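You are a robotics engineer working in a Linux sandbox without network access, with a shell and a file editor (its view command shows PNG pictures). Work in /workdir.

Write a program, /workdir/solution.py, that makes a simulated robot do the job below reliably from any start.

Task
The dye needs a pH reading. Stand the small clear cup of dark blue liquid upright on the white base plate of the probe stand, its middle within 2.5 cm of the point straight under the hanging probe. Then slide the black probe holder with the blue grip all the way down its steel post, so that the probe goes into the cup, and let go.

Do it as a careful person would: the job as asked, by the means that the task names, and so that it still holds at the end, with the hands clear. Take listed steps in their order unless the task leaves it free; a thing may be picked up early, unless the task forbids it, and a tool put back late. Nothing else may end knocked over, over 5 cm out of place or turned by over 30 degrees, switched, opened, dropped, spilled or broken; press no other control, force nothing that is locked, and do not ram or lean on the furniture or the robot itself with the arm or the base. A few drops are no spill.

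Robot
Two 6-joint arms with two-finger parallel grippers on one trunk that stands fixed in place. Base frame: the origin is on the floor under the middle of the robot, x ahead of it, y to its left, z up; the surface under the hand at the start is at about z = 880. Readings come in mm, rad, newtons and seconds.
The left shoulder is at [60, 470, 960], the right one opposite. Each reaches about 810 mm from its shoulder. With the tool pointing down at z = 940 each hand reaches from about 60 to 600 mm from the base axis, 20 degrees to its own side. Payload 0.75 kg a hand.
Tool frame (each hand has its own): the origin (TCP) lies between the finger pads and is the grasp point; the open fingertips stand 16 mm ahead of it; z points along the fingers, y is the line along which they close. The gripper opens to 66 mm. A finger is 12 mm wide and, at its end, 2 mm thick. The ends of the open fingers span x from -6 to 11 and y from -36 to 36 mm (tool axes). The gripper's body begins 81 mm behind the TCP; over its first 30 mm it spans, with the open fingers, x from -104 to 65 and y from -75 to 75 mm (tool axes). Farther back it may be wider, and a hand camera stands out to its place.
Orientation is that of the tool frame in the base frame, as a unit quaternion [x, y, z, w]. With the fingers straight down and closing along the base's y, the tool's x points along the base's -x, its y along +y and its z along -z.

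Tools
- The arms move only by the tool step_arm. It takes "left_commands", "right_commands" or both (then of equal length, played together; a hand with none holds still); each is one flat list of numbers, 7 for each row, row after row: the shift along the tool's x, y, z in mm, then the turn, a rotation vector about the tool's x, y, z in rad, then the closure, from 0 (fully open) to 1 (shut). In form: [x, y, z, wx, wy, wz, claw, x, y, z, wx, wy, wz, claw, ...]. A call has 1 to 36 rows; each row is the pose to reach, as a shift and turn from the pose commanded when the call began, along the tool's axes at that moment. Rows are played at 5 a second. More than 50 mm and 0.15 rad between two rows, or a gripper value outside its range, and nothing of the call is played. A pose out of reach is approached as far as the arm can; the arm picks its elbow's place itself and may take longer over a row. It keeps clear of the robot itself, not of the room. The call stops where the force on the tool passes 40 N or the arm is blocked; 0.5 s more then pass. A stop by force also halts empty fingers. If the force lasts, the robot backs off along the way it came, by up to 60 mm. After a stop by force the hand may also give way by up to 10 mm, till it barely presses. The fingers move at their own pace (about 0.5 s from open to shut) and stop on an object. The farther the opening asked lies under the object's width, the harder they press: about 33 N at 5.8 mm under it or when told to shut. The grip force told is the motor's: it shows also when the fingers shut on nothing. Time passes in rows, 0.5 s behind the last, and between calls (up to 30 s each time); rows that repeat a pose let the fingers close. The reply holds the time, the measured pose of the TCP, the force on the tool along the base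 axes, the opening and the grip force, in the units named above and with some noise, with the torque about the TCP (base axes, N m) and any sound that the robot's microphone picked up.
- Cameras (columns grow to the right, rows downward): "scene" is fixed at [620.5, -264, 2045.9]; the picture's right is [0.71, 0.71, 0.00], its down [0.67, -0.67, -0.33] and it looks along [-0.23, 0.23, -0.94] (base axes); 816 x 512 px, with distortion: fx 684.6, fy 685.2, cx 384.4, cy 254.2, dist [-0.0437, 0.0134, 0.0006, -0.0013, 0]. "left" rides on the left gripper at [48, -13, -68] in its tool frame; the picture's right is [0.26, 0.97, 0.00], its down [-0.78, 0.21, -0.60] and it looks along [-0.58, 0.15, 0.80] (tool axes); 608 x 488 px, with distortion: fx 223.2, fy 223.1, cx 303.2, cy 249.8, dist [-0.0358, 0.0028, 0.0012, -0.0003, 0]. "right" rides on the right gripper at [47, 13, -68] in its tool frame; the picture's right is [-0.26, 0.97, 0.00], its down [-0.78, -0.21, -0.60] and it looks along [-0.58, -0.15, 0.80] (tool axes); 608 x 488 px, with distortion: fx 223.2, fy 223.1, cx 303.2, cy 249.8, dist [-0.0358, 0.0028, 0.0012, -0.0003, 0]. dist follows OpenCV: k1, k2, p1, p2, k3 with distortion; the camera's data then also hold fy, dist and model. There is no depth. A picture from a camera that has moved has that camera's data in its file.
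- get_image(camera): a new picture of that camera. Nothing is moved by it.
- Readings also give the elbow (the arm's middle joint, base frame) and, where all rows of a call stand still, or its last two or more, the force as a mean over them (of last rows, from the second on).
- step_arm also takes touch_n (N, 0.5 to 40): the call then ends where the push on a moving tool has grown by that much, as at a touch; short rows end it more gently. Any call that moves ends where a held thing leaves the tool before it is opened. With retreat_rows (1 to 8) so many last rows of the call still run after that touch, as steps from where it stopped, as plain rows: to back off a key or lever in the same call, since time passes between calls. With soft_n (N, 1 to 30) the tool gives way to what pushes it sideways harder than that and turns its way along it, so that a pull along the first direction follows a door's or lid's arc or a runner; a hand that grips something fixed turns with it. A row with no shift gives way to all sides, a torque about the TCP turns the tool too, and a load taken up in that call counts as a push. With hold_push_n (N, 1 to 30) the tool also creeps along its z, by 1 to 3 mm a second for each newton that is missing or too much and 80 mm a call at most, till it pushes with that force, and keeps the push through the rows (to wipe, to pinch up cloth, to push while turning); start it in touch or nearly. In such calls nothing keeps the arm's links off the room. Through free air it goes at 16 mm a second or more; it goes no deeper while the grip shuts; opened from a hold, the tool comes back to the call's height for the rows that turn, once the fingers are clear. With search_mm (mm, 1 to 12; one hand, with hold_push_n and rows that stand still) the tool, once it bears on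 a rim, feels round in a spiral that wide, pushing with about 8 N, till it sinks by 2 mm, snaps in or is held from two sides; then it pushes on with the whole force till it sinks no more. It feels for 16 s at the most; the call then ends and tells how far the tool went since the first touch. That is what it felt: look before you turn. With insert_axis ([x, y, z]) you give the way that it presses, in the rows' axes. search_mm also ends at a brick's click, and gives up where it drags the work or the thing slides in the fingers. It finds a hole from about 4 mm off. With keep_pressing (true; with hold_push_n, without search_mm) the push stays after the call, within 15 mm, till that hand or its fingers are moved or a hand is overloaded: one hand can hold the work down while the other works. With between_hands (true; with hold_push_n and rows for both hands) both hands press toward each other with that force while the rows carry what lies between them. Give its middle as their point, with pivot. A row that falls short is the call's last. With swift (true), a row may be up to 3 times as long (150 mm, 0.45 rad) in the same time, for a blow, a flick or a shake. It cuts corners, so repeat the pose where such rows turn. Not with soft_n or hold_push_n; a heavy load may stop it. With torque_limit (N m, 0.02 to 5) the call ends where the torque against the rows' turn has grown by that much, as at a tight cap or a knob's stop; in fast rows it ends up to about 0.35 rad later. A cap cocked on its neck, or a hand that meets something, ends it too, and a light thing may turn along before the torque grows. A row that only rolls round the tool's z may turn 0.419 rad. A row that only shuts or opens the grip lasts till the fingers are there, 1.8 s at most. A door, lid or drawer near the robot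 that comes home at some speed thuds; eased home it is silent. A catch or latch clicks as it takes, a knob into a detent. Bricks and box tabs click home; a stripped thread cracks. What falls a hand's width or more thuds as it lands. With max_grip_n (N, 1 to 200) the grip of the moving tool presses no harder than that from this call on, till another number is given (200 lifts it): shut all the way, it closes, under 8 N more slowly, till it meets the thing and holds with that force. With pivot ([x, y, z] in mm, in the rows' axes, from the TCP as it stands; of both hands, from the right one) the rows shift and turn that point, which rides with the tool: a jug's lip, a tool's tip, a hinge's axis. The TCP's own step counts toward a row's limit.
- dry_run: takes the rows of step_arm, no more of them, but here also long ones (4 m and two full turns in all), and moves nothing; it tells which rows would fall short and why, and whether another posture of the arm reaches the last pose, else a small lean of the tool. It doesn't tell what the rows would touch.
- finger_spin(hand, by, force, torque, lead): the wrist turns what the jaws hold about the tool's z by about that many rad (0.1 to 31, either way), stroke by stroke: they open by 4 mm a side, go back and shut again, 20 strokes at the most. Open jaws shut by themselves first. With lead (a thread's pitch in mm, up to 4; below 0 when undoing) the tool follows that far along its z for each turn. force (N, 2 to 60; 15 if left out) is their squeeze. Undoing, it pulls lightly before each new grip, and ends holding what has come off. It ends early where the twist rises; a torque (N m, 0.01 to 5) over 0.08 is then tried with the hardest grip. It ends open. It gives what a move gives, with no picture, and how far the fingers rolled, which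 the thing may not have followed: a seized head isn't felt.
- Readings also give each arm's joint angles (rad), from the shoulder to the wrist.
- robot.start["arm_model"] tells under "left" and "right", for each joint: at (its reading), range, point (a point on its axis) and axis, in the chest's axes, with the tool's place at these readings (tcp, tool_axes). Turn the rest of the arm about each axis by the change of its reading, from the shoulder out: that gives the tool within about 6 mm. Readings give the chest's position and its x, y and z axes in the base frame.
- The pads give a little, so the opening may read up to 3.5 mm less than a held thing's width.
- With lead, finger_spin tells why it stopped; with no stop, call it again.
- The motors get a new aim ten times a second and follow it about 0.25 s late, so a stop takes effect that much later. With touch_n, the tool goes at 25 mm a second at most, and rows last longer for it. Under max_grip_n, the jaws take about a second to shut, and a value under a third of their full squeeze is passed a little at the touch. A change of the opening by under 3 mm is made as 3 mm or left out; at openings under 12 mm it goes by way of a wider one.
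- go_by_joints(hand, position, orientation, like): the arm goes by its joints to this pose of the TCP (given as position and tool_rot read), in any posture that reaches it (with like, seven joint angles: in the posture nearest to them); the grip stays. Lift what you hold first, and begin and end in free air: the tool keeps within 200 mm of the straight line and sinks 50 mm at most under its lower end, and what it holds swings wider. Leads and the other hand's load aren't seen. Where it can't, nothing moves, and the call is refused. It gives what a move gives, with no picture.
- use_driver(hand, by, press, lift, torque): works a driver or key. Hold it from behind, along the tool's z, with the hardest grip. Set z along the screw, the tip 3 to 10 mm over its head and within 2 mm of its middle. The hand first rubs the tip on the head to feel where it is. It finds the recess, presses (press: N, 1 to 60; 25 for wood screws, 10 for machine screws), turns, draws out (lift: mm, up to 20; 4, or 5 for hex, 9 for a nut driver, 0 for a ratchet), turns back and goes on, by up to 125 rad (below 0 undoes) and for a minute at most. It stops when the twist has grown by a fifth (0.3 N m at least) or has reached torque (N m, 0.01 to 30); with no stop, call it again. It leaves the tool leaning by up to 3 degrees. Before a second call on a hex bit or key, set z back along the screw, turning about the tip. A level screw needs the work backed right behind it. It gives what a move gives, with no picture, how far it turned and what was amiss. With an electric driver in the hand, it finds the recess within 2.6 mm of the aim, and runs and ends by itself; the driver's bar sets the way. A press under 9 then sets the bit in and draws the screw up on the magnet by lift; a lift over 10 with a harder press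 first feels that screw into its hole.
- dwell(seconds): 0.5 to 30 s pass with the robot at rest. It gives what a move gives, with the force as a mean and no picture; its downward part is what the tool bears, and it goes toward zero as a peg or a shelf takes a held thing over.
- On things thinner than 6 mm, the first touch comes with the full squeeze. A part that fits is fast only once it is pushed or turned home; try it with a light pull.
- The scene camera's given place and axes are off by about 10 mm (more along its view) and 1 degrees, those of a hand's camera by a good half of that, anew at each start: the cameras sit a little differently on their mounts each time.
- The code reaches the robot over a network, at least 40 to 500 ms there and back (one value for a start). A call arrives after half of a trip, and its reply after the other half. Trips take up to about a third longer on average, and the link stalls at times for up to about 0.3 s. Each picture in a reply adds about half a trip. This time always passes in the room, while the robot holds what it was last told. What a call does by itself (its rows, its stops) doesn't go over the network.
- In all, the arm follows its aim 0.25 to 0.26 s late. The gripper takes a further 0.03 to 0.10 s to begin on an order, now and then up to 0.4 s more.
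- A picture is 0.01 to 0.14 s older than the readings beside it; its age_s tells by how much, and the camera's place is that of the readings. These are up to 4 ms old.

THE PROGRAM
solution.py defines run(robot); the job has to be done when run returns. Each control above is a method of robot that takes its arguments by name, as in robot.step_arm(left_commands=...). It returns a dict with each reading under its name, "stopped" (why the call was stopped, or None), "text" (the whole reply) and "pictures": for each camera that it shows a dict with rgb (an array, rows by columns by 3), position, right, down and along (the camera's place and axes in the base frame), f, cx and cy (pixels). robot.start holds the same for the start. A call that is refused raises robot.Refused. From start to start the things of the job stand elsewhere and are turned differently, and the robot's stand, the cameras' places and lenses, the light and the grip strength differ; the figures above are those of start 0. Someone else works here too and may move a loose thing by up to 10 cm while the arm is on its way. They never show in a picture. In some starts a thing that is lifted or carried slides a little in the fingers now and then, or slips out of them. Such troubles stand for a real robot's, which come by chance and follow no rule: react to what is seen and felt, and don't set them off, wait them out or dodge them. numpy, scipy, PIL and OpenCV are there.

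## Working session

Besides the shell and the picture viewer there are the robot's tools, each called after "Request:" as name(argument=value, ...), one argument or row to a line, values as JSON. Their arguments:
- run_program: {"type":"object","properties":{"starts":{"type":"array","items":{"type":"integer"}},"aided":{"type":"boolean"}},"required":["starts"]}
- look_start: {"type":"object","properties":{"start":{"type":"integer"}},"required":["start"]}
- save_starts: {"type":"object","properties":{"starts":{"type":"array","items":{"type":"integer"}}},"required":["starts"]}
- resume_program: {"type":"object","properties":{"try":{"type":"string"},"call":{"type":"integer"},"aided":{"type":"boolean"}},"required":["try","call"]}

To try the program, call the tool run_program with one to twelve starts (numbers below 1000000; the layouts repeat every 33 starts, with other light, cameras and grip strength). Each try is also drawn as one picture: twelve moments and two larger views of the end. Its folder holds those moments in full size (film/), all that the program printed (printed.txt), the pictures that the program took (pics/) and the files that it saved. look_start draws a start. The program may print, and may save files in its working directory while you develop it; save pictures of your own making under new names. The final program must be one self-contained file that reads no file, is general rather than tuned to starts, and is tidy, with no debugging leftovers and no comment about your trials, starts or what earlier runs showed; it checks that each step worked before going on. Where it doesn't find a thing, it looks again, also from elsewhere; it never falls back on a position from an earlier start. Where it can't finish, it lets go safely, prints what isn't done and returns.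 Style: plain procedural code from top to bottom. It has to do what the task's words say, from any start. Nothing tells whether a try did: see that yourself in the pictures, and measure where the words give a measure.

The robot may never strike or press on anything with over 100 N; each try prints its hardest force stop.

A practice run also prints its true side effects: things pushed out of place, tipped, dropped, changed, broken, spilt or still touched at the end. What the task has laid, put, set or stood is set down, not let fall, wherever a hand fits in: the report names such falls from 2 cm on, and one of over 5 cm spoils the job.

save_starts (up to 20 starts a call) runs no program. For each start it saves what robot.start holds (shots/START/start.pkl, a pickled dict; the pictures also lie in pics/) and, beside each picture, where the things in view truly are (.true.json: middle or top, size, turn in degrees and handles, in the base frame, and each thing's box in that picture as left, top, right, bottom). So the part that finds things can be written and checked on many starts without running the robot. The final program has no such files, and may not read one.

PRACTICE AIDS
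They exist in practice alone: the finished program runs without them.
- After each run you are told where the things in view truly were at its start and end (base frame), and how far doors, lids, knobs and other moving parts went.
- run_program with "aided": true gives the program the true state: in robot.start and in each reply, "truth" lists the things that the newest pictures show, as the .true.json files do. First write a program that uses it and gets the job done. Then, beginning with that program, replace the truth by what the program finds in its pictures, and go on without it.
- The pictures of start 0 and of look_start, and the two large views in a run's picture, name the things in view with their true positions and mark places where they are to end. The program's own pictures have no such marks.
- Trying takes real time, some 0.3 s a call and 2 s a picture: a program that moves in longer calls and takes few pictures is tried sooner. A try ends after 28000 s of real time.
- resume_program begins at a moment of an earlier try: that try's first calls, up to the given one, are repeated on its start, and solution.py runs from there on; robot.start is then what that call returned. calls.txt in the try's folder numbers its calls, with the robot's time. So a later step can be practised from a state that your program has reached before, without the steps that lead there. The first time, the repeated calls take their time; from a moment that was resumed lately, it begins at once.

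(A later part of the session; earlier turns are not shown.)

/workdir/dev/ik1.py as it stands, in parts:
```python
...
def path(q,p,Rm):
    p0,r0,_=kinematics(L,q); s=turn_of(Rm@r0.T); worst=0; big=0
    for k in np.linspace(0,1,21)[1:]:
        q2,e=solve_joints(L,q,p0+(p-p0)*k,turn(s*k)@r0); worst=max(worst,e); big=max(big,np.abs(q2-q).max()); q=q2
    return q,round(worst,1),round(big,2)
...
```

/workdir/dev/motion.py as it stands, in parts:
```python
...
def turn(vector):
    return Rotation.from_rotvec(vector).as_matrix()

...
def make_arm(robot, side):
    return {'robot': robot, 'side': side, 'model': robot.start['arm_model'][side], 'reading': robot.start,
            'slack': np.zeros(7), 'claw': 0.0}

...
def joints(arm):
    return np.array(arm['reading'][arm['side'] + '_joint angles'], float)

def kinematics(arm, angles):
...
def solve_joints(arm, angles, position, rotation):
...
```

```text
move t 12.4 left [ 447.5  202.2 1029. ] [-8.1 46.6  2.4] F [1.6, -2.3, 7.1] T [0.17, 0.19, 0.27] w 66.0 g 0.1 stop None
      [([1.5, 2.2, -3.0], 0.6)]
   cup [447.0, -11.0, 923.0] yaw 0.0 tilt 0 [880.0, 965.0]
fingers t 14.6 left [ 448.2  202.8 1026. ] [-7.9 46.5  2.7] F [0.2, -0.7, 4.0] T [0.06, 0.11, 0.13] w 5.9 g 0.0 stop None
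move t 16.0 left [ 453.5  101.1 1029.8] [-7.8 47.   2.6] F [-8.4, 13.3, -4.4] T [-0.13, -0.22, -0.29] w 5.9 g 0.0 stop None
      [([2.5, 1.1, 2.8], 0.5)]
   cup [447.0, -11.0, 923.0] yaw 0.0 tilt 0 [880.0, 965.0]
fingers t 17.9 left [ 452.8   99.8 1030. ] [-7.7 46.8  2.5] F [-7.2, 14.5, -3.9] T [-0.33, -0.03, -0.24] w 66.0 g 0.1 stop None
move t 19.8 left [ 372.2  244.6 1165.8] [-20.6  61.4  -0.8] F [5.6, -9.4, 7.2] T [0.28, 0.17, 0.28] w 66.0 g 0.1 stop None
      [([-3.8, 4.6, 3.8], 1.6)]
   cup [447.0, -11.0, 923.0] yaw 0.0 tilt 0 [880.0, 965.0]
   cup [447.0, -11.0, 923.0] yaw 0.0 tilt 0 [880.0, 965.0]
move t 27.9 left [ 524.9  166.8 1182.7] [ -0.6  90.  -89.9] F [8.1, -9.6, -1.3] T [0.07, -0.14, 0.35] w 66.0 g 0.0 stop None
      [([4.0, -5.1, -9.1], 1.2), ([3.1, -4.5, -9.0], 1.1), ([0.0, 3.3, 0.1], 0.9), ([1.5, 0.4, -4.0], 0.9), ([-1.1, -1.2, 0.7], 0.6)]
   cup [447.0, -11.0, 923.0] yaw 0.0 tilt 0 [880.0, 965.0]
move t 30.4 left [ 455.4  167.2 1066.7] [  0.1  90.2 -89.8] F [2.7, -0.8, 5.8] T [-0.02, 0.35, -0.26] w 66.0 g 0.0 stop None
      [([-0.6, -0.8, -0.3], 0.2)]
   cup [447.0, -11.0, 923.0] yaw 0.0 tilt 0 [880.0, 965.0]

start 23: the program ran to its end; ended at 37 s after 33 calls; force stops 0; side effects: none; picture: runs/011_start23/film.png
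truly, at the start (base frame, mm): sample cup middle [591.0, -204.0, 923.0], turned 84.0 degrees; pH meter stand top [566.0, 120.0, 892.0], turned -90.0 degrees; pH electrode arm middle [614.0, 115.0, 1174.0], slid to 0.0 (shut 0.0, open 122.0); buffer bottle middle [466.0, 660.0, 964.0], turned -90.0 degrees; flower food jug middle [496.0, -320.0, 950.0], turned -90.0 degrees; buffer cup middle [416.0, 220.0, 923.0], turned -90.0 degrees; pH meter power switch middle [642.0, 501.0, 963.0], turned to 0.0 degrees (shut 0.0, open 90.0); pH meter calibrate button middle [642.0, 429.0, 959.0], slid to -0.0 (shut 0.0, open 4.0)
truly, at the end (base frame, mm): sample cup middle [591.0, -204.0, 923.0], turned 84.0 degrees; pH meter stand top [566.0, 120.0, 892.0], turned -90.0 degrees; pH electrode arm middle [614.0, 115.0, 1174.0], slid to 0.0 (shut 0.0, open 122.0); buffer cup middle [416.0, 220.0, 923.0], turned -90.0 degrees; flower food jug middle [496.0, -320.0, 950.0], turned -90.0 degrees; pH meter calibrate button middle [642.0, 429.0, 959.0], slid to -0.0 (shut 0.0, open 4.0)
truly, parts that move: pH electrode arm slides from 0 (shut) to 122 (open) mm: 0 at the start, 0 to 0 on the way, 0 at the end; pH meter power switch turns from 0 (shut) to 90 (open) degrees: 0 at the start, 0 to 0 on the way, 0 at the end; pH meter calibrate button slides from 0 (shut) to 4 (open) mm: -0 at the start, -0 to -0 on the way, -0 at the end
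 w 66.0 g 0.0 stop None
      [([4.6, 3.0, -5.2], 1.2), ([2.4, 2.0, -5.0], 0.4), ([-0.1, -3.0, -1.3], 1.0)]
   cup [591.0, -204.0, 923.0] yaw 84.0 tilt 0 [880.0, 965.0]
move t 9.3 right [ 541.9 -213.5 1052. ] [23.5 34.5 -3.3] F [-14.5, -8.5, -6.3] T [0.18, -0.2, 0.06] w 66.0 g 0.2 stop None
      [([4.3, -0.2, -0.9], 0.8), ([-2.5, -0.1, -3.9], 0.9), ([0.7, 2.0, 2.3], 0.8), ([0.9, -0.3, -0.3], 0.7)]
   cup [591.0, -204.0, 923.0] yaw 84.0 tilt 0 [880.0, 965.0]
move t 10.7 right [ 490.  -215.8 1121.8] [23.1 35.6 -3.9] F [2.3, -0.3, -6.5] T [0.16, -0.11, 0.07] w 66.0 g 0.0 stop None
      [([-1.8, -0.3, 4.5], 0.6)]
move t 13.7 right [ 292.4 -473.1 1160.5] [ 3.  20.8  2.7] F [8.1, 2.0, 6.4] T [-0.07, -0.25, -0.07] w 66.0 g 0.1 stop None
      [([-7.6, -3.1, 0.5], 1.3)]
move t 17.1 left [ 414.8   96.  1084.7] [-7.8 46.6  3.7] F [-9.4, 14.6, -5.4] T [0.14, 0.24, 0.21] w 66.0 g 0.1 stop None
      [([-1.2, -4.0, -7.3], 0.9)]
   cup [591.0, -204.0, 923.0] yaw 84.0 tilt 0 [880.0, 965.0]
move t 20.1 left [ 446.   102.8 1031.5] [-7.3 46.7  2.7] F [10.7, -16.2, 0.9] T [-0.16, -0.15, -0.24] w 66.0 g 0.0 stop None
      [([0.1, -0.2, -10.3], 1.3), ([2.7, -2.4, -5.3], 0.8), ([0.0, 2.8, -0.5], 0.9)]
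   cup [591.0, -204.0, 923.0] yaw 84.0 tilt 0 [880.0, 965.0]
fingers t 22.1 left [ 445.7  105.1 1032. ] [-7.  46.4  3. ] F [7.6, -9.9, -1.1] T [-0.17, -0.21, -0.23] w 6.3 g 0.1 stop None
move t 23.5 left [ 452.2   -1.7 1024. ] [-7.5 46.8  3.5] F [-10.4, 21.5, -6.3] T [-0.12, -0.17, -0.15] w 6.3 g 0.1 stop None
      [([1.2, -1.7, -3.0], 0.6)]
   cup [591.0, -204.0, 923.0] yaw 84.0 tilt 0 [880.0, 965.0]
fingers t 25.5 left [ 452.1   -3.2 1024.5] [-7.5 46.8  3.4] F [-5.3, 11.8, -1.1] T [0.14, 0.12, 0.21] w 66.0 g 0.1 stop None
move t 27.7 left [ 373.2  142.  1164.1] [-20.2  61.   -0.7] F [6.7, -12.7, 5.6] T [0.05, 0.24, 0.27] w 66.0 g 0.0 stop None
      [([-2.8, 2.0, 2.1], 1.2)]
   cup [591.0, -204.0, 923.0] yaw 84.0 tilt 0 [880.0, 965.0]
   cup [591.0, -204.0, 923.0] yaw 84.0 tilt 0 [880.0, 965.0]
move t 34.5 left [ 526.5   69.7 1182. ] [  0.1  90.1 -90.1] F [12.1, -20.6, 3.6] T [-0.08, 0.12, 0.36] w 66.0 g 0.0 stop None
      [([0.1, -5.5, -10.1], 1.1), ([2.0, -4.3, -10.8], 1.1), ([0.5, 1.7, 0.0], 0.1)]
   cup [591.0, -204.0, 923.0] yaw 84.0 tilt 0 [880.0, 965.0]
move t 37.1 left [ 458.2   70.3 1068.2] [  0.2  90.3 -90.1] F [2.8, -4.0, 5.5] T [-0.06, 0.32, -0.22] w 66.0 g 0.1 stop None
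      [([2.2, 2.3, 1.2], 0.4)]
   cup [591.0, -204.0, 923.0] yaw 84.0 tilt 0 [880.0, 965.0]

start 28: the program ran to its end; ended at 47 s after 32 calls; force stops 0; side effects: none; picture: runs/011_start28/film.png
truly, at the start (base frame, mm): sample cup middle [376.0, -196.0, 923.0], turned 116.0 degrees; pH meter stand top [566.0, 170.0, 892.0], turned -90.0 degrees; pH electrode arm middle [614.0, 165.0, 1174.0], slid to 0.0 (shut 0.0, open 122.0); buffer bottle cap middle [466.0, 710.0, 1043.0], turned -90.0 degrees; flower food jug middle [496.0, -270.0, 950.0], turned -90.0 degrees; buffer bottle middle [466.0, 710.0, 964.0], turned -90.0 degrees; buffer cup middle [416.0, 198.0, 923.0], turned -90.0 degrees; pH meter calibrate button middle [642.0, 479.0, 959.0], slid to -0.0 (shut 0.0, open 4.0); pH meter power switch middle [642.0, 551.0, 963.0], turned to 0.0 degrees (shut 0.0, open 90.0)
truly, at the end (base frame, mm): sample cup middle [376.0, -196.0, 923.0], turned 116.0 degrees; pH meter stand top [566.0, 170.0, 892.0], turned -90.0 degrees; pH electrode arm middle [614.0, 165.0, 1174.0], slid to 0.0 (shut 0.0, open 122.0); buffer cup middle [416.0, 198.0, 923.0], turned -90.0 degrees; flower food jug middle [496.0, -270.0, 950.0], turned -90.0 degrees; pH meter calibrate button middle [642.0, 479.0, 959.0], slid to -0.0 (shut 0.0, open 4.0)
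truly, parts that move: pH electrode arm slides from 0 (shut) to 122 (open) mm: 0 at the start, 0 to 0 on the way, 0 at the end; pH meter calibrate button slides from 0 (shut) to 4 (open) mm: -0 at the start, -0 to -0 on the way, -0 at the end; pH meter power switch turns from 0 (shut) to 90 (open) degrees: 0 at the start, 0 to 0 on the way, 0 at the end
 -9.5] T [0.09, -0.2, -0.01] w 66.1 g 0.1 stop None
      [([1.0, 1.8, -8.5], 1.1), ([-0.6, -2.0, -1.6], 0.5)]
   cup [376.0, -196.0, 923.0] yaw 116.0 tilt 0 [880.0, 965.0]
move t 9.3 right [ 330.6 -216.5 1053. ] [38.3 35.4 -3.1] F [9.3, 8.4, 4.8] T [-0.2, 0.35, -0.03] w 66.1 g 0.1 stop None
      [([2.6, 0.4, -1.7], 0.5), ([0.7, 0.8, 0.7], 0.4)]
   cup [376.0, -196.0, 923.0] yaw 116.0 tilt 0 [880.0, 965.0]
move t 11.3 right [ 281.  -230.  1120.8] [37.8 35.9 -3.9] F [1.8, -0.5, -9.0] T [0.25, -0.1, 0.12] w 66.1 g 0.1 stop None
      [([-1.8, 1.7, 3.5], 0.9)]
move t 14.2 right [ 302.4 -470.2 1157.8] [ 2.4 19.1  2.4] F [-7.0, -0.4, -11.6] T [0.03, -0.35, 0.05] w 66.1 g 0.0 stop None
      [([2.4, -0.2, -2.2], 1.2)]
move t 17.6 left [ 418.5  146.  1086.1] [-7.2 46.6  4. ] F [-7.7, 10.7, -3.8] T [0.21, 0.21, 0.23] w 66.1 g 0.1 stop None
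      [([2.5, -4.0, -5.9], 1.0)]
   cup [376.0, -196.0, 923.0] yaw 116.0 tilt 0 [880.0, 965.0]
move t 21.8 left [ 446.   151.4 1032.2] [-7.8 46.8  2.9] F [11.9, -12.5, -0.7] T [-0.13, -0.17, -0.22] w 66.1 g 0.0 stop None
      [([0.9, -0.5, -9.4], 1.2), ([3.7, -2.4, -2.8], 0.0), ([0.0, 1.4, 0.2], 0.3)]
   cup [376.0, -196.0, 923.0] yaw 116.0 tilt 0 [880.0, 965.0]
fingers t 24.4 left [ 444.8  152.5 1032. ] [-7.6 46.7  3.3] F [6.9, -6.6, -1.8] T [-0.28, -0.02, -0.25] w 5.6 g 0.0 stop None
move t 26.2 left [ 452.6   50.2 1028.2] [-8.1 47.   2.9] F [-9.5, 15.4, -4.1] T [-0.15, -0.21, -0.19] w 5.6 g 0.0 stop None
      [([1.6, 0.2, 1.2], 0.2)]
   cup [376.0, -196.0, 923.0] yaw 116.0 tilt 0 [880.0, 965.0]
fingers t 28.9 left [ 453.    49.2 1028. ] [-8.  47.   2.8] F [-3.8, 9.0, 0.1] T [-0.02, 0.05, -0.04] w 66.1 g 0.0 stop None
move t 31.2 left [ 371.3  192.2 1164.1] [-21.2  61.   -0.9] F [4.5, -11.0, 6.3] T [0.24, 0.11, 0.28] w 66.1 g 0.0 stop None
      [([-4.7, 2.2, 2.1], 1.5)]
   cup [376.0, -196.0, 923.0] yaw 116.0 tilt 0 [880.0, 965.0]
   cup [376.0, -196.0, 923.0] yaw 116.0 tilt 0 [880.0, 965.0]
move t 42.5 left [ 527.6  118.5 1184.3] [  0.3  90.1 -90.5] F [-10.0, 13.2, -3.8] T [-0.06, 0.18, -0.35] w 66.1 g 0.1 stop None
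      [([1.7, -4.6, -8.6], 1.1), ([2.3, -3.9, -10.8], 1.2), ([-0.7, 2.9, 5.6], 1.1), ([0.0, -0.2, -3.3], 0.8), ([1.6, 0.5, 2.3], 0.6)]
   cup [376.0, -196.0, 923.0] yaw 116.0 tilt 0 [880.0, 965.0]
move t 46.2 left [ 456.7  118.5 1069.4] [  0.2  90.5 -90.2] F [1.4, 0.5, 4.9] T [-0.07, 0.3, -0.26] w 66.1 g 0.1 stop None
      [([0.7, 0.5, 2.4], 0.6)]
   cup [376.0, -196.0, 923.0] yaw 116.0 tilt 0 [880.0, 965.0]

start 32: the program ran to its end; ended at 32 s after 31 calls; force stops 0; side effects: none; picture: runs/011_start32/film.png
truly, at the start (base frame, mm): sample cup middle [485.0, -41.0, 923.0], turned -75.0 degrees; pH meter stand top [616.0, 170.0, 892.0], turned -90.0 degrees; pH electrode arm middle [664.0, 165.0, 1174.0], slid to 0.0 (shut 0.0, open 122.0); buffer bottle cap middle [516.0, 710.0, 1043.0], turned -90.0 degrees; buffer bottle middle [516.0, 710.0, 964.0], turned -90.0 degrees; flower food jug middle [546.0, -270.0, 950.0], turned -90.0 degrees; buffer cup middle [466.0, 225.0, 923.0], turned -90.0 degrees; pH meter calibrate button middle [692.0, 479.0, 959.0], slid to -0.0 (shut 0.0, open 4.0); pH meter power switch middle [692.0, 551.0, 963.0], turned to 0.0 degrees (shut 0.0, open 90.0)
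truly, at the end (base frame, mm): sample cup middle [485.0, -41.0, 923.0], turned -75.0 degrees; pH meter stand top [616.0, 170.0, 892.0], turned -90.0 degrees; pH electrode arm middle [664.0, 165.0, 1174.0], slid to 0.0 (shut 0.0, open 122.0); buffer cup middle [466.0, 225.0, 923.0], turned -90.0 degrees; flower food jug middle [546.0, -270.0, 950.0], turned -90.0 degrees; pH meter calibrate button middle [692.0, 479.0, 959.0], slid to -0.0 (shut 0.0, open 4.0)
truly, parts that move: pH electrode arm slides from 0 (shut) to 122 (open) mm: 0 at the start, 0 to 0 on the way, 0 at the end; pH meter calibrate button slides from 0 (shut) to 4 (open) mm: -0 at the start, -0 to -0 on the way, -0 at the end; pH meter power switch turns from 0 (shut) to 90 (open) degrees: 0 at the start, 0 to 0 on the way, 0 at the end
    [([1.2, -2.4, -7.4], 1.2)]
   cup [485.0, -41.0, 923.0] yaw -75.0 tilt 0 [880.0, 965.0]
move t 6.5 left [ 423.2   34.1 1043.8] [-47.8  47.4   3.1] F [2.3, -0.1, -9.0] T [-0.32, -0.21, -0.04] w 65.9 g 0.1 stop None
      [([0.1, -2.7, -8.1], 1.1), ([1.6, -1.4, -12.3], 0.9), ([1.4, 0.8, 2.3], 0.6)]
   cup [485.0, -41.0, 923.0] yaw -75.0 tilt 0 [880.0, 965.0]
move t 10.9 left [ 439.9   -8.8 1010.8] [-47.7  46.8   3.4] F [13.8, -16.8, -0.5] T [-0.32, -0.19, -0.05] w 65.9 g 0.0 stop None
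      [([1.6, -3.0, 5.1], 0.9), ([0.7, 0.4, -3.5], 0.3), ([0.3, -1.8, 3.7], 0.2), ([2.0, -0.1, 2.6], 0.6), ([-0.6, 0.8, -0.7], 0.6)]
   cup [485.0, -41.0, 923.0] yaw -75.0 tilt 0 [880.0, 965.0]
move t 12.4 left [ 395.5   13.6 1122. ] [-47.9  47.8   2.9] F [2.5, -0.7, -7.9] T [-0.3, -0.17, -0.05] w 65.9 g 0.0 stop None
      [([-0.9, 1.4, 5.5], 0.8)]
move t 14.6 left [ 464.7  154.5 1091.7] [-8.  46.6  2.2] F [0.5, 0.0, 3.2] T [-0.27, -0.12, -0.23] w 65.9 g 0.1 stop None
      [([-1.3, 4.5, -0.3], 0.8)]
   cup [485.0, -41.0, 923.0] yaw -75.0 tilt 0 [880.0, 965.0]
move t 15.9 left [ 496.4  152.2 1030.4] [-8.1 46.7  2.3] F [0.2, -1.6, 6.8] T [0.21, 0.23, 0.26] w 65.9 g 0.1 stop None
      [([0.4, 2.2, -1.6], 0.6)]
   cup [485.0, -41.0, 923.0] yaw -75.0 tilt 0 [880.0, 965.0]
fingers t 17.8 left [ 497.7  152.6 1028.1] [-8.1 46.8  2.3] F [-2.9, 1.6, 3.6] T [0.06, 0.0, 0.05] w 5.6 g 0.1 stop None
move t 19.3 left [ 500.3   50.9 1030.1] [-7.7 47.   3.1] F [-11.4, 18.6, -4.5] T [-0.34, -0.07, -0.2] w 5.6 g 0.0 stop None
      [([-0.7, 0.9, 3.1], 0.3)]
   cup [485.0, -41.0, 923.0] yaw -75.0 tilt 0 [880.0, 965.0]
fingers t 21.2 left [ 499.8   49.5 1030.5] [-7.9 46.7  3. ] F [-6.0, 6.9, 0.0] T [-0.03, 0.08, 0.01] w 65.9 g 0.1 stop None
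move t 23.4 left [ 422.8  191.  1165.7] [-19.6  60.5  -0. ] F [7.9, -13.3, 6.3] T [0.27, 0.18, 0.3] w 65.9 g 0.1 stop None
      [([-3.2, 1.0, 3.7], 0.6)]
   cup [485.0, -41.0, 923.0] yaw -75.0 tilt 0 [880.0, 965.0]
   cup [485.0, -41.0, 923.0] yaw -75.0 tilt 0 [880.0, 965.0]
move t 29.8 left [ 576.2  119.7 1179.7] [  0.7  90.  -89.8] F [15.2, -17.7, 1.6] T [-0.02, 0.15, -0.4] w 65.9 g 0.2 stop None
      [([1.9, -3.3, -8.1], 0.7), ([2.3, -3.3, -10.1], 0.9), ([0.2, 1.7, -2.3], 0.7)]
   cup [485.0, -41.0, 923.0] yaw -75.0 tilt 0 [880.0, 965.0]
move t 32.3 left [ 505.3  118.9 1069.5] [  0.3  90.5 -89.7] F [2.3, -0.6, 5.6] T [0.0, 0.31, -0.31] w 65.9 g 0.1 stop None
      [([-0.7, 0.9, 2.5], 0.7)]
   cup [485.0, -41.0, 923.0] yaw -75.0 tilt 0 [880.0, 965.0]
```

```bash
cd /workdir; cat > dev/lag2.py <<'E'
import sys,glob; sys.path.insert(0,'dev')
from motion import *
np.set_printoptions(suppress=True,precision=1,linewidth=220)
D=[]
for d in sorted(glob.glob('runs/011_*')):
    log=pickle.load(open(d+'/log.pkl','rb'))
    class R: start=log[-1][1]
    for side in ('left','right'):
        A=make_arm(R,side); q=joints(A); aq=q.copy()
        ap,ar,_=kinematics(A,q); phase=0
        for tag,r in log:
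            if tag=='joints' and side=='left':
                A['reading']=r; q=joints(A); aq=r['planned']; ap,ar,_=kinematics(A,aq); phase=1
                D.append((d,side,phase,(aq-q)*1e3,np.zeros(7),q,np.zeros(7)))
            if tag!='glide' or r['side']!=side: continue
            for row in r['rows']:
                p=ap+ar@row[:3]; rr=ar@turn(row[3:6]); last=aq; aq,e=solve_joints(A,aq,p,rr)
            ap,ar=p,rr; A['reading']=r; q2=joints(A)
            D.append((d,side,phase,(aq-q2)*1e3,(q2-q)*1e3,q2,(aq-last)*1e3)); q=q2
for x in D[:32]: print(x[0][-7:],x[1],x[2],x[3][[0,1,3,4,5,6]],x[4][[0,1,3,4,5,6]].round())
for ph in (0,1):
  for j in (0,1,3,4,5,6):
    o=np.array([x[3][j] for x in D if x[2]==ph]); m=np.array([x[4][j] for x in D if x[2]==ph]);  l=np.array([x[6][j] for x in D if x[2]==ph])
    f=lambda k:(k.sum(),round(o[k].mean(),1),round(o[k].std(),1)) if k.any() else None
    print(ph,j,'+big',f((m>30)&(l>0)),'+small',f((m>2)&(m<30)),'-big',f((m<-30)&(l<0)),'-small',f((m<-2)&(m>-30)))
E
python3 dev/lag2.py | sed 's/np.int64//g;s/np.float64//g'
```

```text
_start1 left 0 [ -0.6   7.3   4.6  14.8 -10.4 -12.1] [  808.  -208.   614.   -98. -1208.    62.]
_start1 left 0 [ -5.1   8.1 -12.   26.1 -11.  -21. ] [  -8.  208.    7.  -30. -224.   46.]
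_start1 left 0 [ -6.  -25.1  -6.8  24.2  -5.9 -22.1] [ -4.  -9.  -5.  39.  -5. -35.]
_start1 left 0 [  8.7   7.  -15.1   4.8  -4.2   9.3] [  35.  194.  -63. -105. -118.  118.]
_start1 left 0 [  4.3 -25.7 -12.6  13.    6.1  -3.2] [ 11.  -9.  -5. -31.  14.  44.]
_start1 left 0 [  7.1 -27.2  -8.1   4.4   4.5   6.9] [  87. -218. -163.   15.  387.    7.]
_start1 left 0 [ -5.1   9.3 -17.    6.1   3.9  -0.9] [  35.  412. -328. -499.  227.  796.]
_start1 left 0 [-6.1  3.3  4.9  9.7 -9.4 -5.6] [ -67.  101.   88.  -73. -182.   98.]
_start1 left 0 [ -6.9 -34.3 -14.9  10.   -7.5  -7. ] [ -3.  -3.  -7.  14.  -1. -12.]
_start1 left 0 [  1.3  -0.7 -11.1   8.2   0.1  -1.4] [ 127.  288. -398.   19.  181.    8.]
_start1 left 0 [ -5.2 -45.4   8.4   4.   -9.8  -1.6] [-1.  3.  7. -9. -9. 12.]
_start1 left 0 [  1.  -42.8  -8.5   5.   -1.5  -1.3] [  3. -17. -13.  -1.  13. -12.]
_start1 left 0 [-13.6 -24.8   3.2  25.5 -14.6 -22.1] [ -59. -721.  569.  -30. -198. -160.]
_start1 left 1 [  2.3  -4.6 -10.8  -2.7  -2.2  -0.4] [0. 0. 0. 0. 0. 0.]
_start1 left 1 [ -1.2  -0.8 -17.5  -0.9   0.8  -5.6] [-160.  155. -223.    2.  172.  -54.]
_start1 left 1 [  4.8 -45.2   7.9  -8.1  -4.8   5.6] [  3.   2.   3.  -9. -19.   7.]
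_start1 left 1 [ -1.1 -47.9   4.   -6.4  -1.   -3.5] [ -3. -18.  12.  -3.  19.   9.]
_start1 left 1 [  4.5 -46.8 -10.2  -7.1  -8.4   2.7] [  3.  -3. -12.  15. -12. -21.]
_start1 left 1 [ 4.6 -0.8  0.9 -8.8 -8.9 -1.4] [ 138.   12.  402. -183. -216.  443.]
start15 left 0 [ -6.3   8.    3.8  21.  -14.7 -19.1] [  901.   -79.   522.   -97. -1243.    66.]
start15 left 0 [ -6.1   6.4  -9.1  25.5 -17.5 -13.6] [ -13.  205.  -20.    6. -199.   16.]
start15 left 0 [  2.3   7.7 -15.1   6.6  -8.9  -2.1] [ 35. 181. -83. -92. -99. 106.]
start15 left 0 [ -0.2 -29.5   9.3  24.4  -6.1 -17.2] [ 2. -7.  3. -3. 17. 16.]
start15 left 0 [ -6.1 -24.6 -13.8  22.9  -9.5 -19.1] [ -2. -12.  -3. -14. -19.  -6.]
start15 left 0 [ -4.8   5.1   4.9  23.5  -2.4 -15.9] [-1. 12.  7. 15. 16. -7.]
start15 left 0 [  2.7 -28.3  -9.   13.  -10.5  -2.9] [  1.  -9. -11.  -7. -13.   4.]
start15 left 0 [ -4.7 -24.5 -12.1  16.2   4.3 -12.9] [  84. -220. -131.   -7.  363.   37.]
start15 left 0 [ -8.5   2.3 -11.5  10.8   3.3  -0.7] [-244.  283. -206. -408.  121.  609.]
start15 left 0 [ -7.1   2.1   8.2   2.1 -12.9  -0. ] [ -54.  112.   70.  -66. -173.   87.]
start15 left 0 [ -4.4 -35.5  -9.9   9.5   3.  -10.1] [-4. -5. -7. -9.  2. -5.]
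start15 left 0 [  1.8   1.7 -15.6  12.8   3.9   0.4] [ 164.  248. -333.  -25.  171.  105.]
start15 left 0 [ -9.6 -20.5   6.6  17.4  -8.2  -9.1] [-173. -699.  506.  173. -243. -395.]
0 0 +big ((48), (0.0), (4.5)) +small ((20), (1.7), (2.9)) -big ((30), (-7.3), (6.0)) -small ((32), (-6.5), (3.6))
0 1 +big ((61), (2.8), (3.7)) +small ((9), (-28.4), (20.6)) -big ((30), (-28.0), (8.8)) -small ((32), (-34.4), (7.6))
0 3 +big ((37), (6.7), (4.4)) +small ((21), (8.3), (7.1)) -big ((50), (-11.3), (6.6)) -small ((29), (-10.7), (6.3))
0 4 +big ((13), (10.0), (9.4)) +small ((32), (13.9), (7.5)) -big ((47), (7.5), (8.4)) -small ((30), (10.7), (7.1))
0 5 +big ((36), (0.7), (4.1)) +small ((27), (0.4), (5.1)) -big ((59), (-11.3), (4.7)) -small ((21), (-8.9), (4.1))
0 6 +big ((51), (-1.5), (7.9)) +small ((35), (-3.4), (8.6)) -big ((18), (-8.5), (10.4)) -small ((28), (-8.6), (7.1))
1 0 +big ((12), (2.9), (1.5)) +small ((5), (4.0), (0.9)) -big ((12), (-3.3), (1.7)) -small ((13), (-3.5), (2.1))
1 1 +big ((13), (-1.7), (3.2)) +small ((16), (-19.0), (19.9)) -big None -small ((24), (-35.7), (16.3))
1 3 +big ((12), (4.2), (3.3)) +small ((24), (1.5), (3.7)) -big ((12), (-20.3), (4.0)) -small ((7), (-12.2), (9.2))
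1 4 +big ((5), (-5.1), (2.2)) +small ((12), (-3.7), (4.5)) -big ((12), (-10.3), (2.9)) -small ((25), (-8.1), (3.9))
1 5 +big ((12), (3.7), (2.6)) +small ((16), (4.8), (3.2)) -big ((12), (-7.4), (2.1)) -small ((13), (-5.3), (2.6))
1 6 +big ((12), (2.7), (3.8)) +small ((22), (2.1), (4.3)) -big ((11), (-4.7), (4.2)) -small ((7), (-3.4), (5.3))
```

```bash
cd /workdir; cat > dev/logs.py <<'E'
import pickle,glob,numpy as np
from PIL import Image, ImageDraw
def pics(run):
    log=pickle.load(open(run+'/log.pkl','rb')); out={}
    for tag,r in log:
        if tag in('glide','joints'): continue
        if tag=='start': out['start']=r; continue
        (side,p),=r['pictures'].items(); out[tag]=(side,p,r['last'],r.get('truth'))
    return out
def sheet(ims,out,cols,scale=1.0,names=None):
    ims=[Image.fromarray(np.ascontiguousarray(i)) for i in ims]
    w=int(max(i.width for i in ims)*scale);h=int(max(i.height for i in ims)*scale)
    M=Image.new('RGB',(w*cols,h*((len(ims)+cols-1)//cols)))
    for k,i in enumerate(ims):
        i=i.resize((int(i.width*scale),int(i.height*scale)),Image.LANCZOS)
        if names: ImageDraw.Draw(i).text((4,4),str(names[k]),fill=(255,0,0))
        M.paste(i,((k%cols)*w,(k//cols)*h))
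    M.save(out)
E
python3 - <<'E'
import sys; sys.path.insert(0,'dev')
from logs import *
runs=sorted(glob.glob('runs/011_*')); P=[pics(r) for r in runs]
sheet([p['cup3'][1]['rgb'][:300,130:560] for p in P],'pics/a.png',4,1.0,runs)
sheet([p['stand2'][1]['rgb'] for p in P],'pics/b.png',4,0.7,runs)
E
```

```text
(no output)
```

View /workdir/pics/a.png

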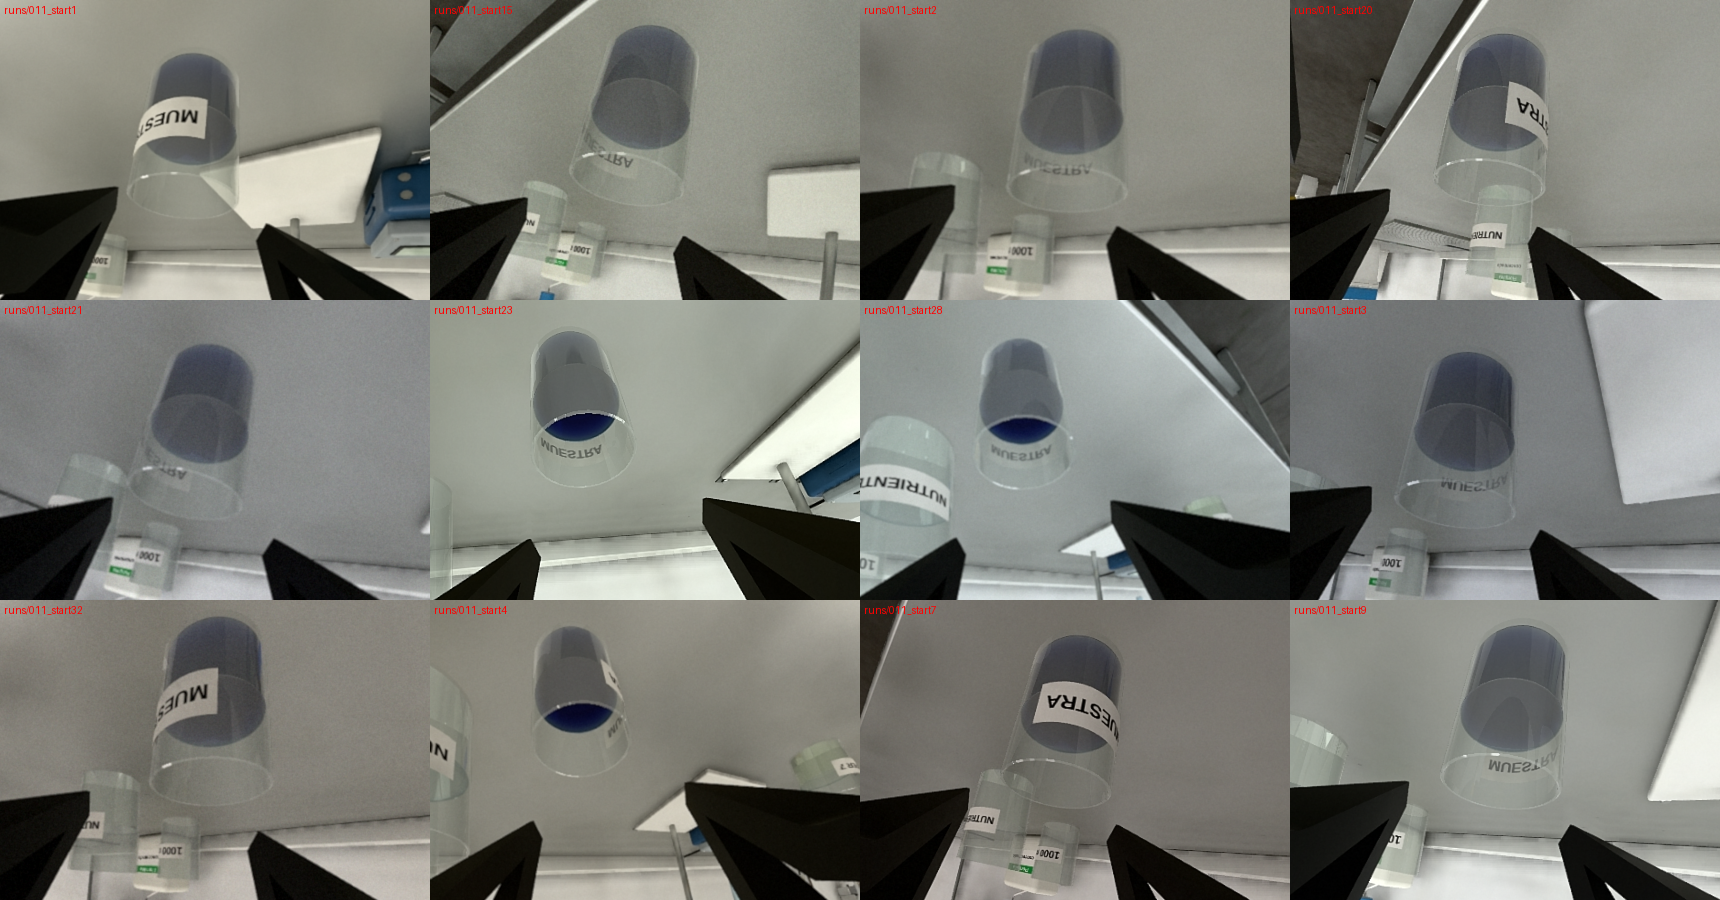

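View /workdir/pics/b.png

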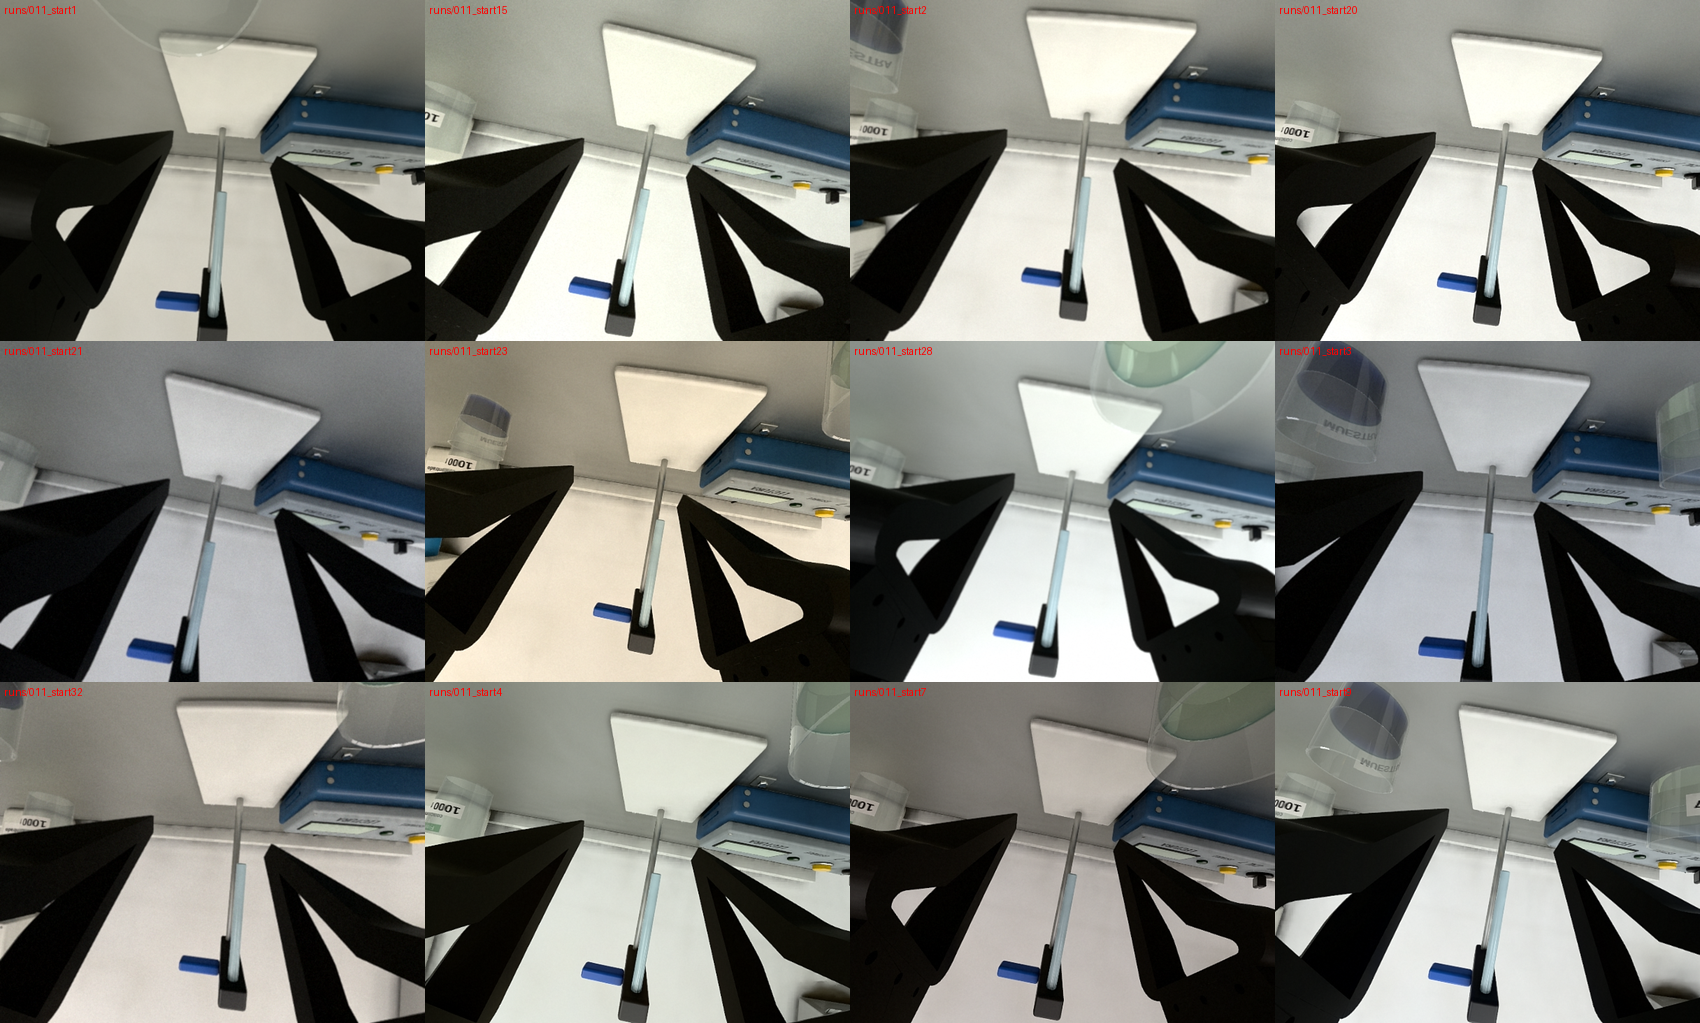

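```bash
cd /workdir; cat >> dev/lag2.py <<'E'
import matplotlib; matplotlib.use('Agg'); import matplotlib.pyplot as plt
E
python3 -c "import matplotlib" 2>&1; sed -i '$d' dev/lag2.py; cat > dev/lag3.py <<'E'
import io,contextlib
with contextlib.redirect_stdout(io.StringIO()): exec(open('dev/lag2.py').read())
A=make_arm(R,'left')
def feats(q):
    p,r,J=kinematics(A,q); w=p-200*r[:,2]
    el=-43*np.cos(q[1]+0.3367)+303*np.sin(q[1]+0.3367); wr=np.hypot(w[0]-60,w[1]-470); tc=np.hypot(p[0]-60,p[1]-470)
    return el,wr,tc
for j in (1,3):
  for s in (1,-1):
    X=[];Y=[];B=[]
    for x in D:
        if x[4][j]*s>4 and x[6][j]*s>=-0.1 and abs(x[6][j])>0:
            X.append(feats(x[5]));Y.append(x[3][j]);B.append((abs(x[4][j])>30,x[2]))
    X=np.array(X);Y=np.array(Y);B=np.array(B,float)
    for cols in ([2],[0,2]):
        M=np.column_stack([np.ones(len(X)),X[:,cols]/100,B]); k=np.ones(len(X),bool)
        for _ in range(3):
            c=np.linalg.lstsq(M[k],Y[k],rcond=None)[0]; e=Y-M@c; k=np.abs(e)<3*e[k].std()
        print(j,s,len(X),k.sum(),cols,c.round(2).tolist(),e[k].std().round(1))
    if j==1:
        o=np.argsort(X[:,2]); print([(int(a),int(b),int(c)) for a,b,c in zip(X[o,2],Y[o],B[o,0])][::2])
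E
python3 dev/lag3.py
```

```text
Traceback (most recent call last):
  File "<string>", line 1, in <module>
    import matplotlib
ModuleNotFoundError: No module named 'matplotlib'
1 1 86 85 [2] [9.5, -1.77, 2.72, -3.6] 3.1
1 1 86 85 [0, 2] [-1.01, -2.93, 0.93, 2.15, -3.77] 3.0
[(326, 2, 1), (371, 9, 1), (412, 2, 1), (433, 7, 1), (467, 5, 0), (470, 8, 1), (471, 3, 1), (478, 9, 1), (489, 2, 1), (498, -3, 1), (499, 8, 1), (501, 3, 1), (502, -1, 1), (505, -2, 1), (513, 7, 1), (519, 3, 1), (527, 7, 1), (529, -3, 0), (530, -1, 0), (531, 5, 1), (534, 2, 1), (538, -2, 1), (539, 0, 1), (540, 1, 1), (548, -2, 1), (556, -9, 0), (561, -7, 1), (569, 2, 1), (573, 0, 1), (573, -2, 1), (575, 5, 1), (581, 5, 1), (584, 0, 1), (585, -1, 1), (587, 0, 1), (589, -2, 1), (596, 2, 1), (603, -4, 1), (609, 1, 1), (613, -10, 1), (619, -3, 1), (620, -3, 1), (627, 5, 1)]
1 -1 72 72 [2] [10.34, -8.78, 0.75, -2.87] 3.4
1 -1 72 72 [0, 2] [0.97, -2.44, -6.52, 0.26, -3.22] 3.4
[(232, -9, 1), (322, -17, 0), (361, -16, 1), (370, -21, 0), (387, -22, 1), (389, -27, 1), (416, -21, 1), (417, -21, 1), (420, -28, 1), (428, -20, 1), (443, -25, 1), (452, -31, 1), (457, -33, 1), (468, -29, 0), (471, -28, 0), (492, -35, 0), (499, -32, 1), (503, -36, 0), (514, -35, 0), (521, -35, 1), (525, -33, 1), (532, -37, 0), (538, -33, 1), (551, -41, 0), (553, -40, 0), (555, -41, 0), (560, -44, 0), (567, -38, 0), (579, -40, 0), (581, -41, 1), (583, -42, 0), (585, -42, 0), (597, -44, 0), (613, -36, 0), (615, -47, 0), (623, -44, 0)]
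3 1 86 86 [2] [4.89, 0.59, -0.1, -5.8] 4.6
3 1 86 85 [0, 2] [30.63, 5.66, -5.15, -1.8, -6.79] 4.2
3 -1 92 91 [2] [-11.27, 0.21, -1.01, -7.58] 5.9
3 -1 92 91 [0, 2] [9.14, 5.42, -4.73, -1.14, -6.87] 5.8
```

```bash
cd /workdir; cat > dev/vision.py <<'E'
import numpy as np
import cv2
from scipy.optimize import least_squares
from scipy.spatial.transform import Rotation

DEG = np.pi / 180
RANDOM = np.random.default_rng(0)

def turn(vector):
    return Rotation.from_rotvec(vector).as_matrix()

def box(xs, ys, zs):
    return np.array([[x, y, z] for x in xs for y in ys for z in zs], float)

def barrel(x, bottom, top):
    a = np.linspace(0, 2 * np.pi, 48, endpoint=False)
    return np.vstack([np.column_stack([x + r * np.cos(a), r * np.sin(a), np.full(48, z)]) for r, z in (bottom, top)])

def make_view(picture, tcp=None, mount=np.zeros(3)):
    rgb = cv2.GaussianBlur(picture['rgb'].astype(np.float32), (0, 0), 0.8)
    u, _, v = np.linalg.svd(np.column_stack([picture['right'], picture['down'], picture['along']]))
    centre = np.array(picture['position'], float) + mount
    return {'rgb': rgb / np.median(rgb[rgb.min(axis=2) > 60], axis=0), 'centre': centre, 'axes': u @ v, 'pivot': centre if tcp is None else tcp, 'lens': picture,
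            'hidden': np.zeros(rgb.shape[:2], np.float32)}

def project(view, states, points):
    states = np.atleast_2d(states)
    world = points @ turn(states[:, 3:6]).transpose(0, 2, 1) + states[:, None, :3]
    seen = ((world - view['pivot']) @ turn(states[:, 6:]) + view['pivot'] - view['centre']) @ view['axes']
    x, y = np.moveaxis(np.clip(seen[..., :2] / np.maximum(seen[..., 2:], 1), -3, 3), -1, 0)
    lens = view['lens']
    k1, k2, p1, p2, k3 = lens['dist']
    r = x * x + y * y
    scale = 1 + r * (k1 + r * (k2 + r * k3))
    return np.stack([lens['f'] * (x * scale + 2 * p1 * x * y + p2 * (r + 2 * x * x)) + lens['cx'],
                     lens['fy'] * (y * scale + 2 * p2 * x * y + p1 * (r + 2 * y * y)) + lens['cy']], axis=-1)

def pick(image, pixels):
    return cv2.remap(image, pixels.astype(np.float32), None, cv2.INTER_LINEAR, borderMode=cv2.BORDER_REPLICATE)
E
python3 - <<'E'
import sys; sys.path.insert(0,'dev')
from logs import *; from vision import *
runs=sorted(glob.glob('runs/011_*')); P=[pics(r) for r in runs]
ims=[]
for i in (0,1,3,4,5,7):
    v=make_view(P[i]['cup3'][1]); L=np.log(v['rgb']+0.1)[10:230,220:440]
    blue=L[...,2]-L[...,:2].mean(2); dark=L[...,:2].mean(2)
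    g=lambda a:np.repeat(np.clip(a,0,255).astype(np.uint8)[...,None],3,2)
    ims.append([P[i]['cup3'][1]['rgb'][10:230,220:440],g(100+blue*600),g(200+dark*250),g(100+(blue*2.5-dark)*150)])
sheet([x[k] for k in range(4) for x in ims],'pics/a.png',6,1.3)
E
```

```text
(no output)
```

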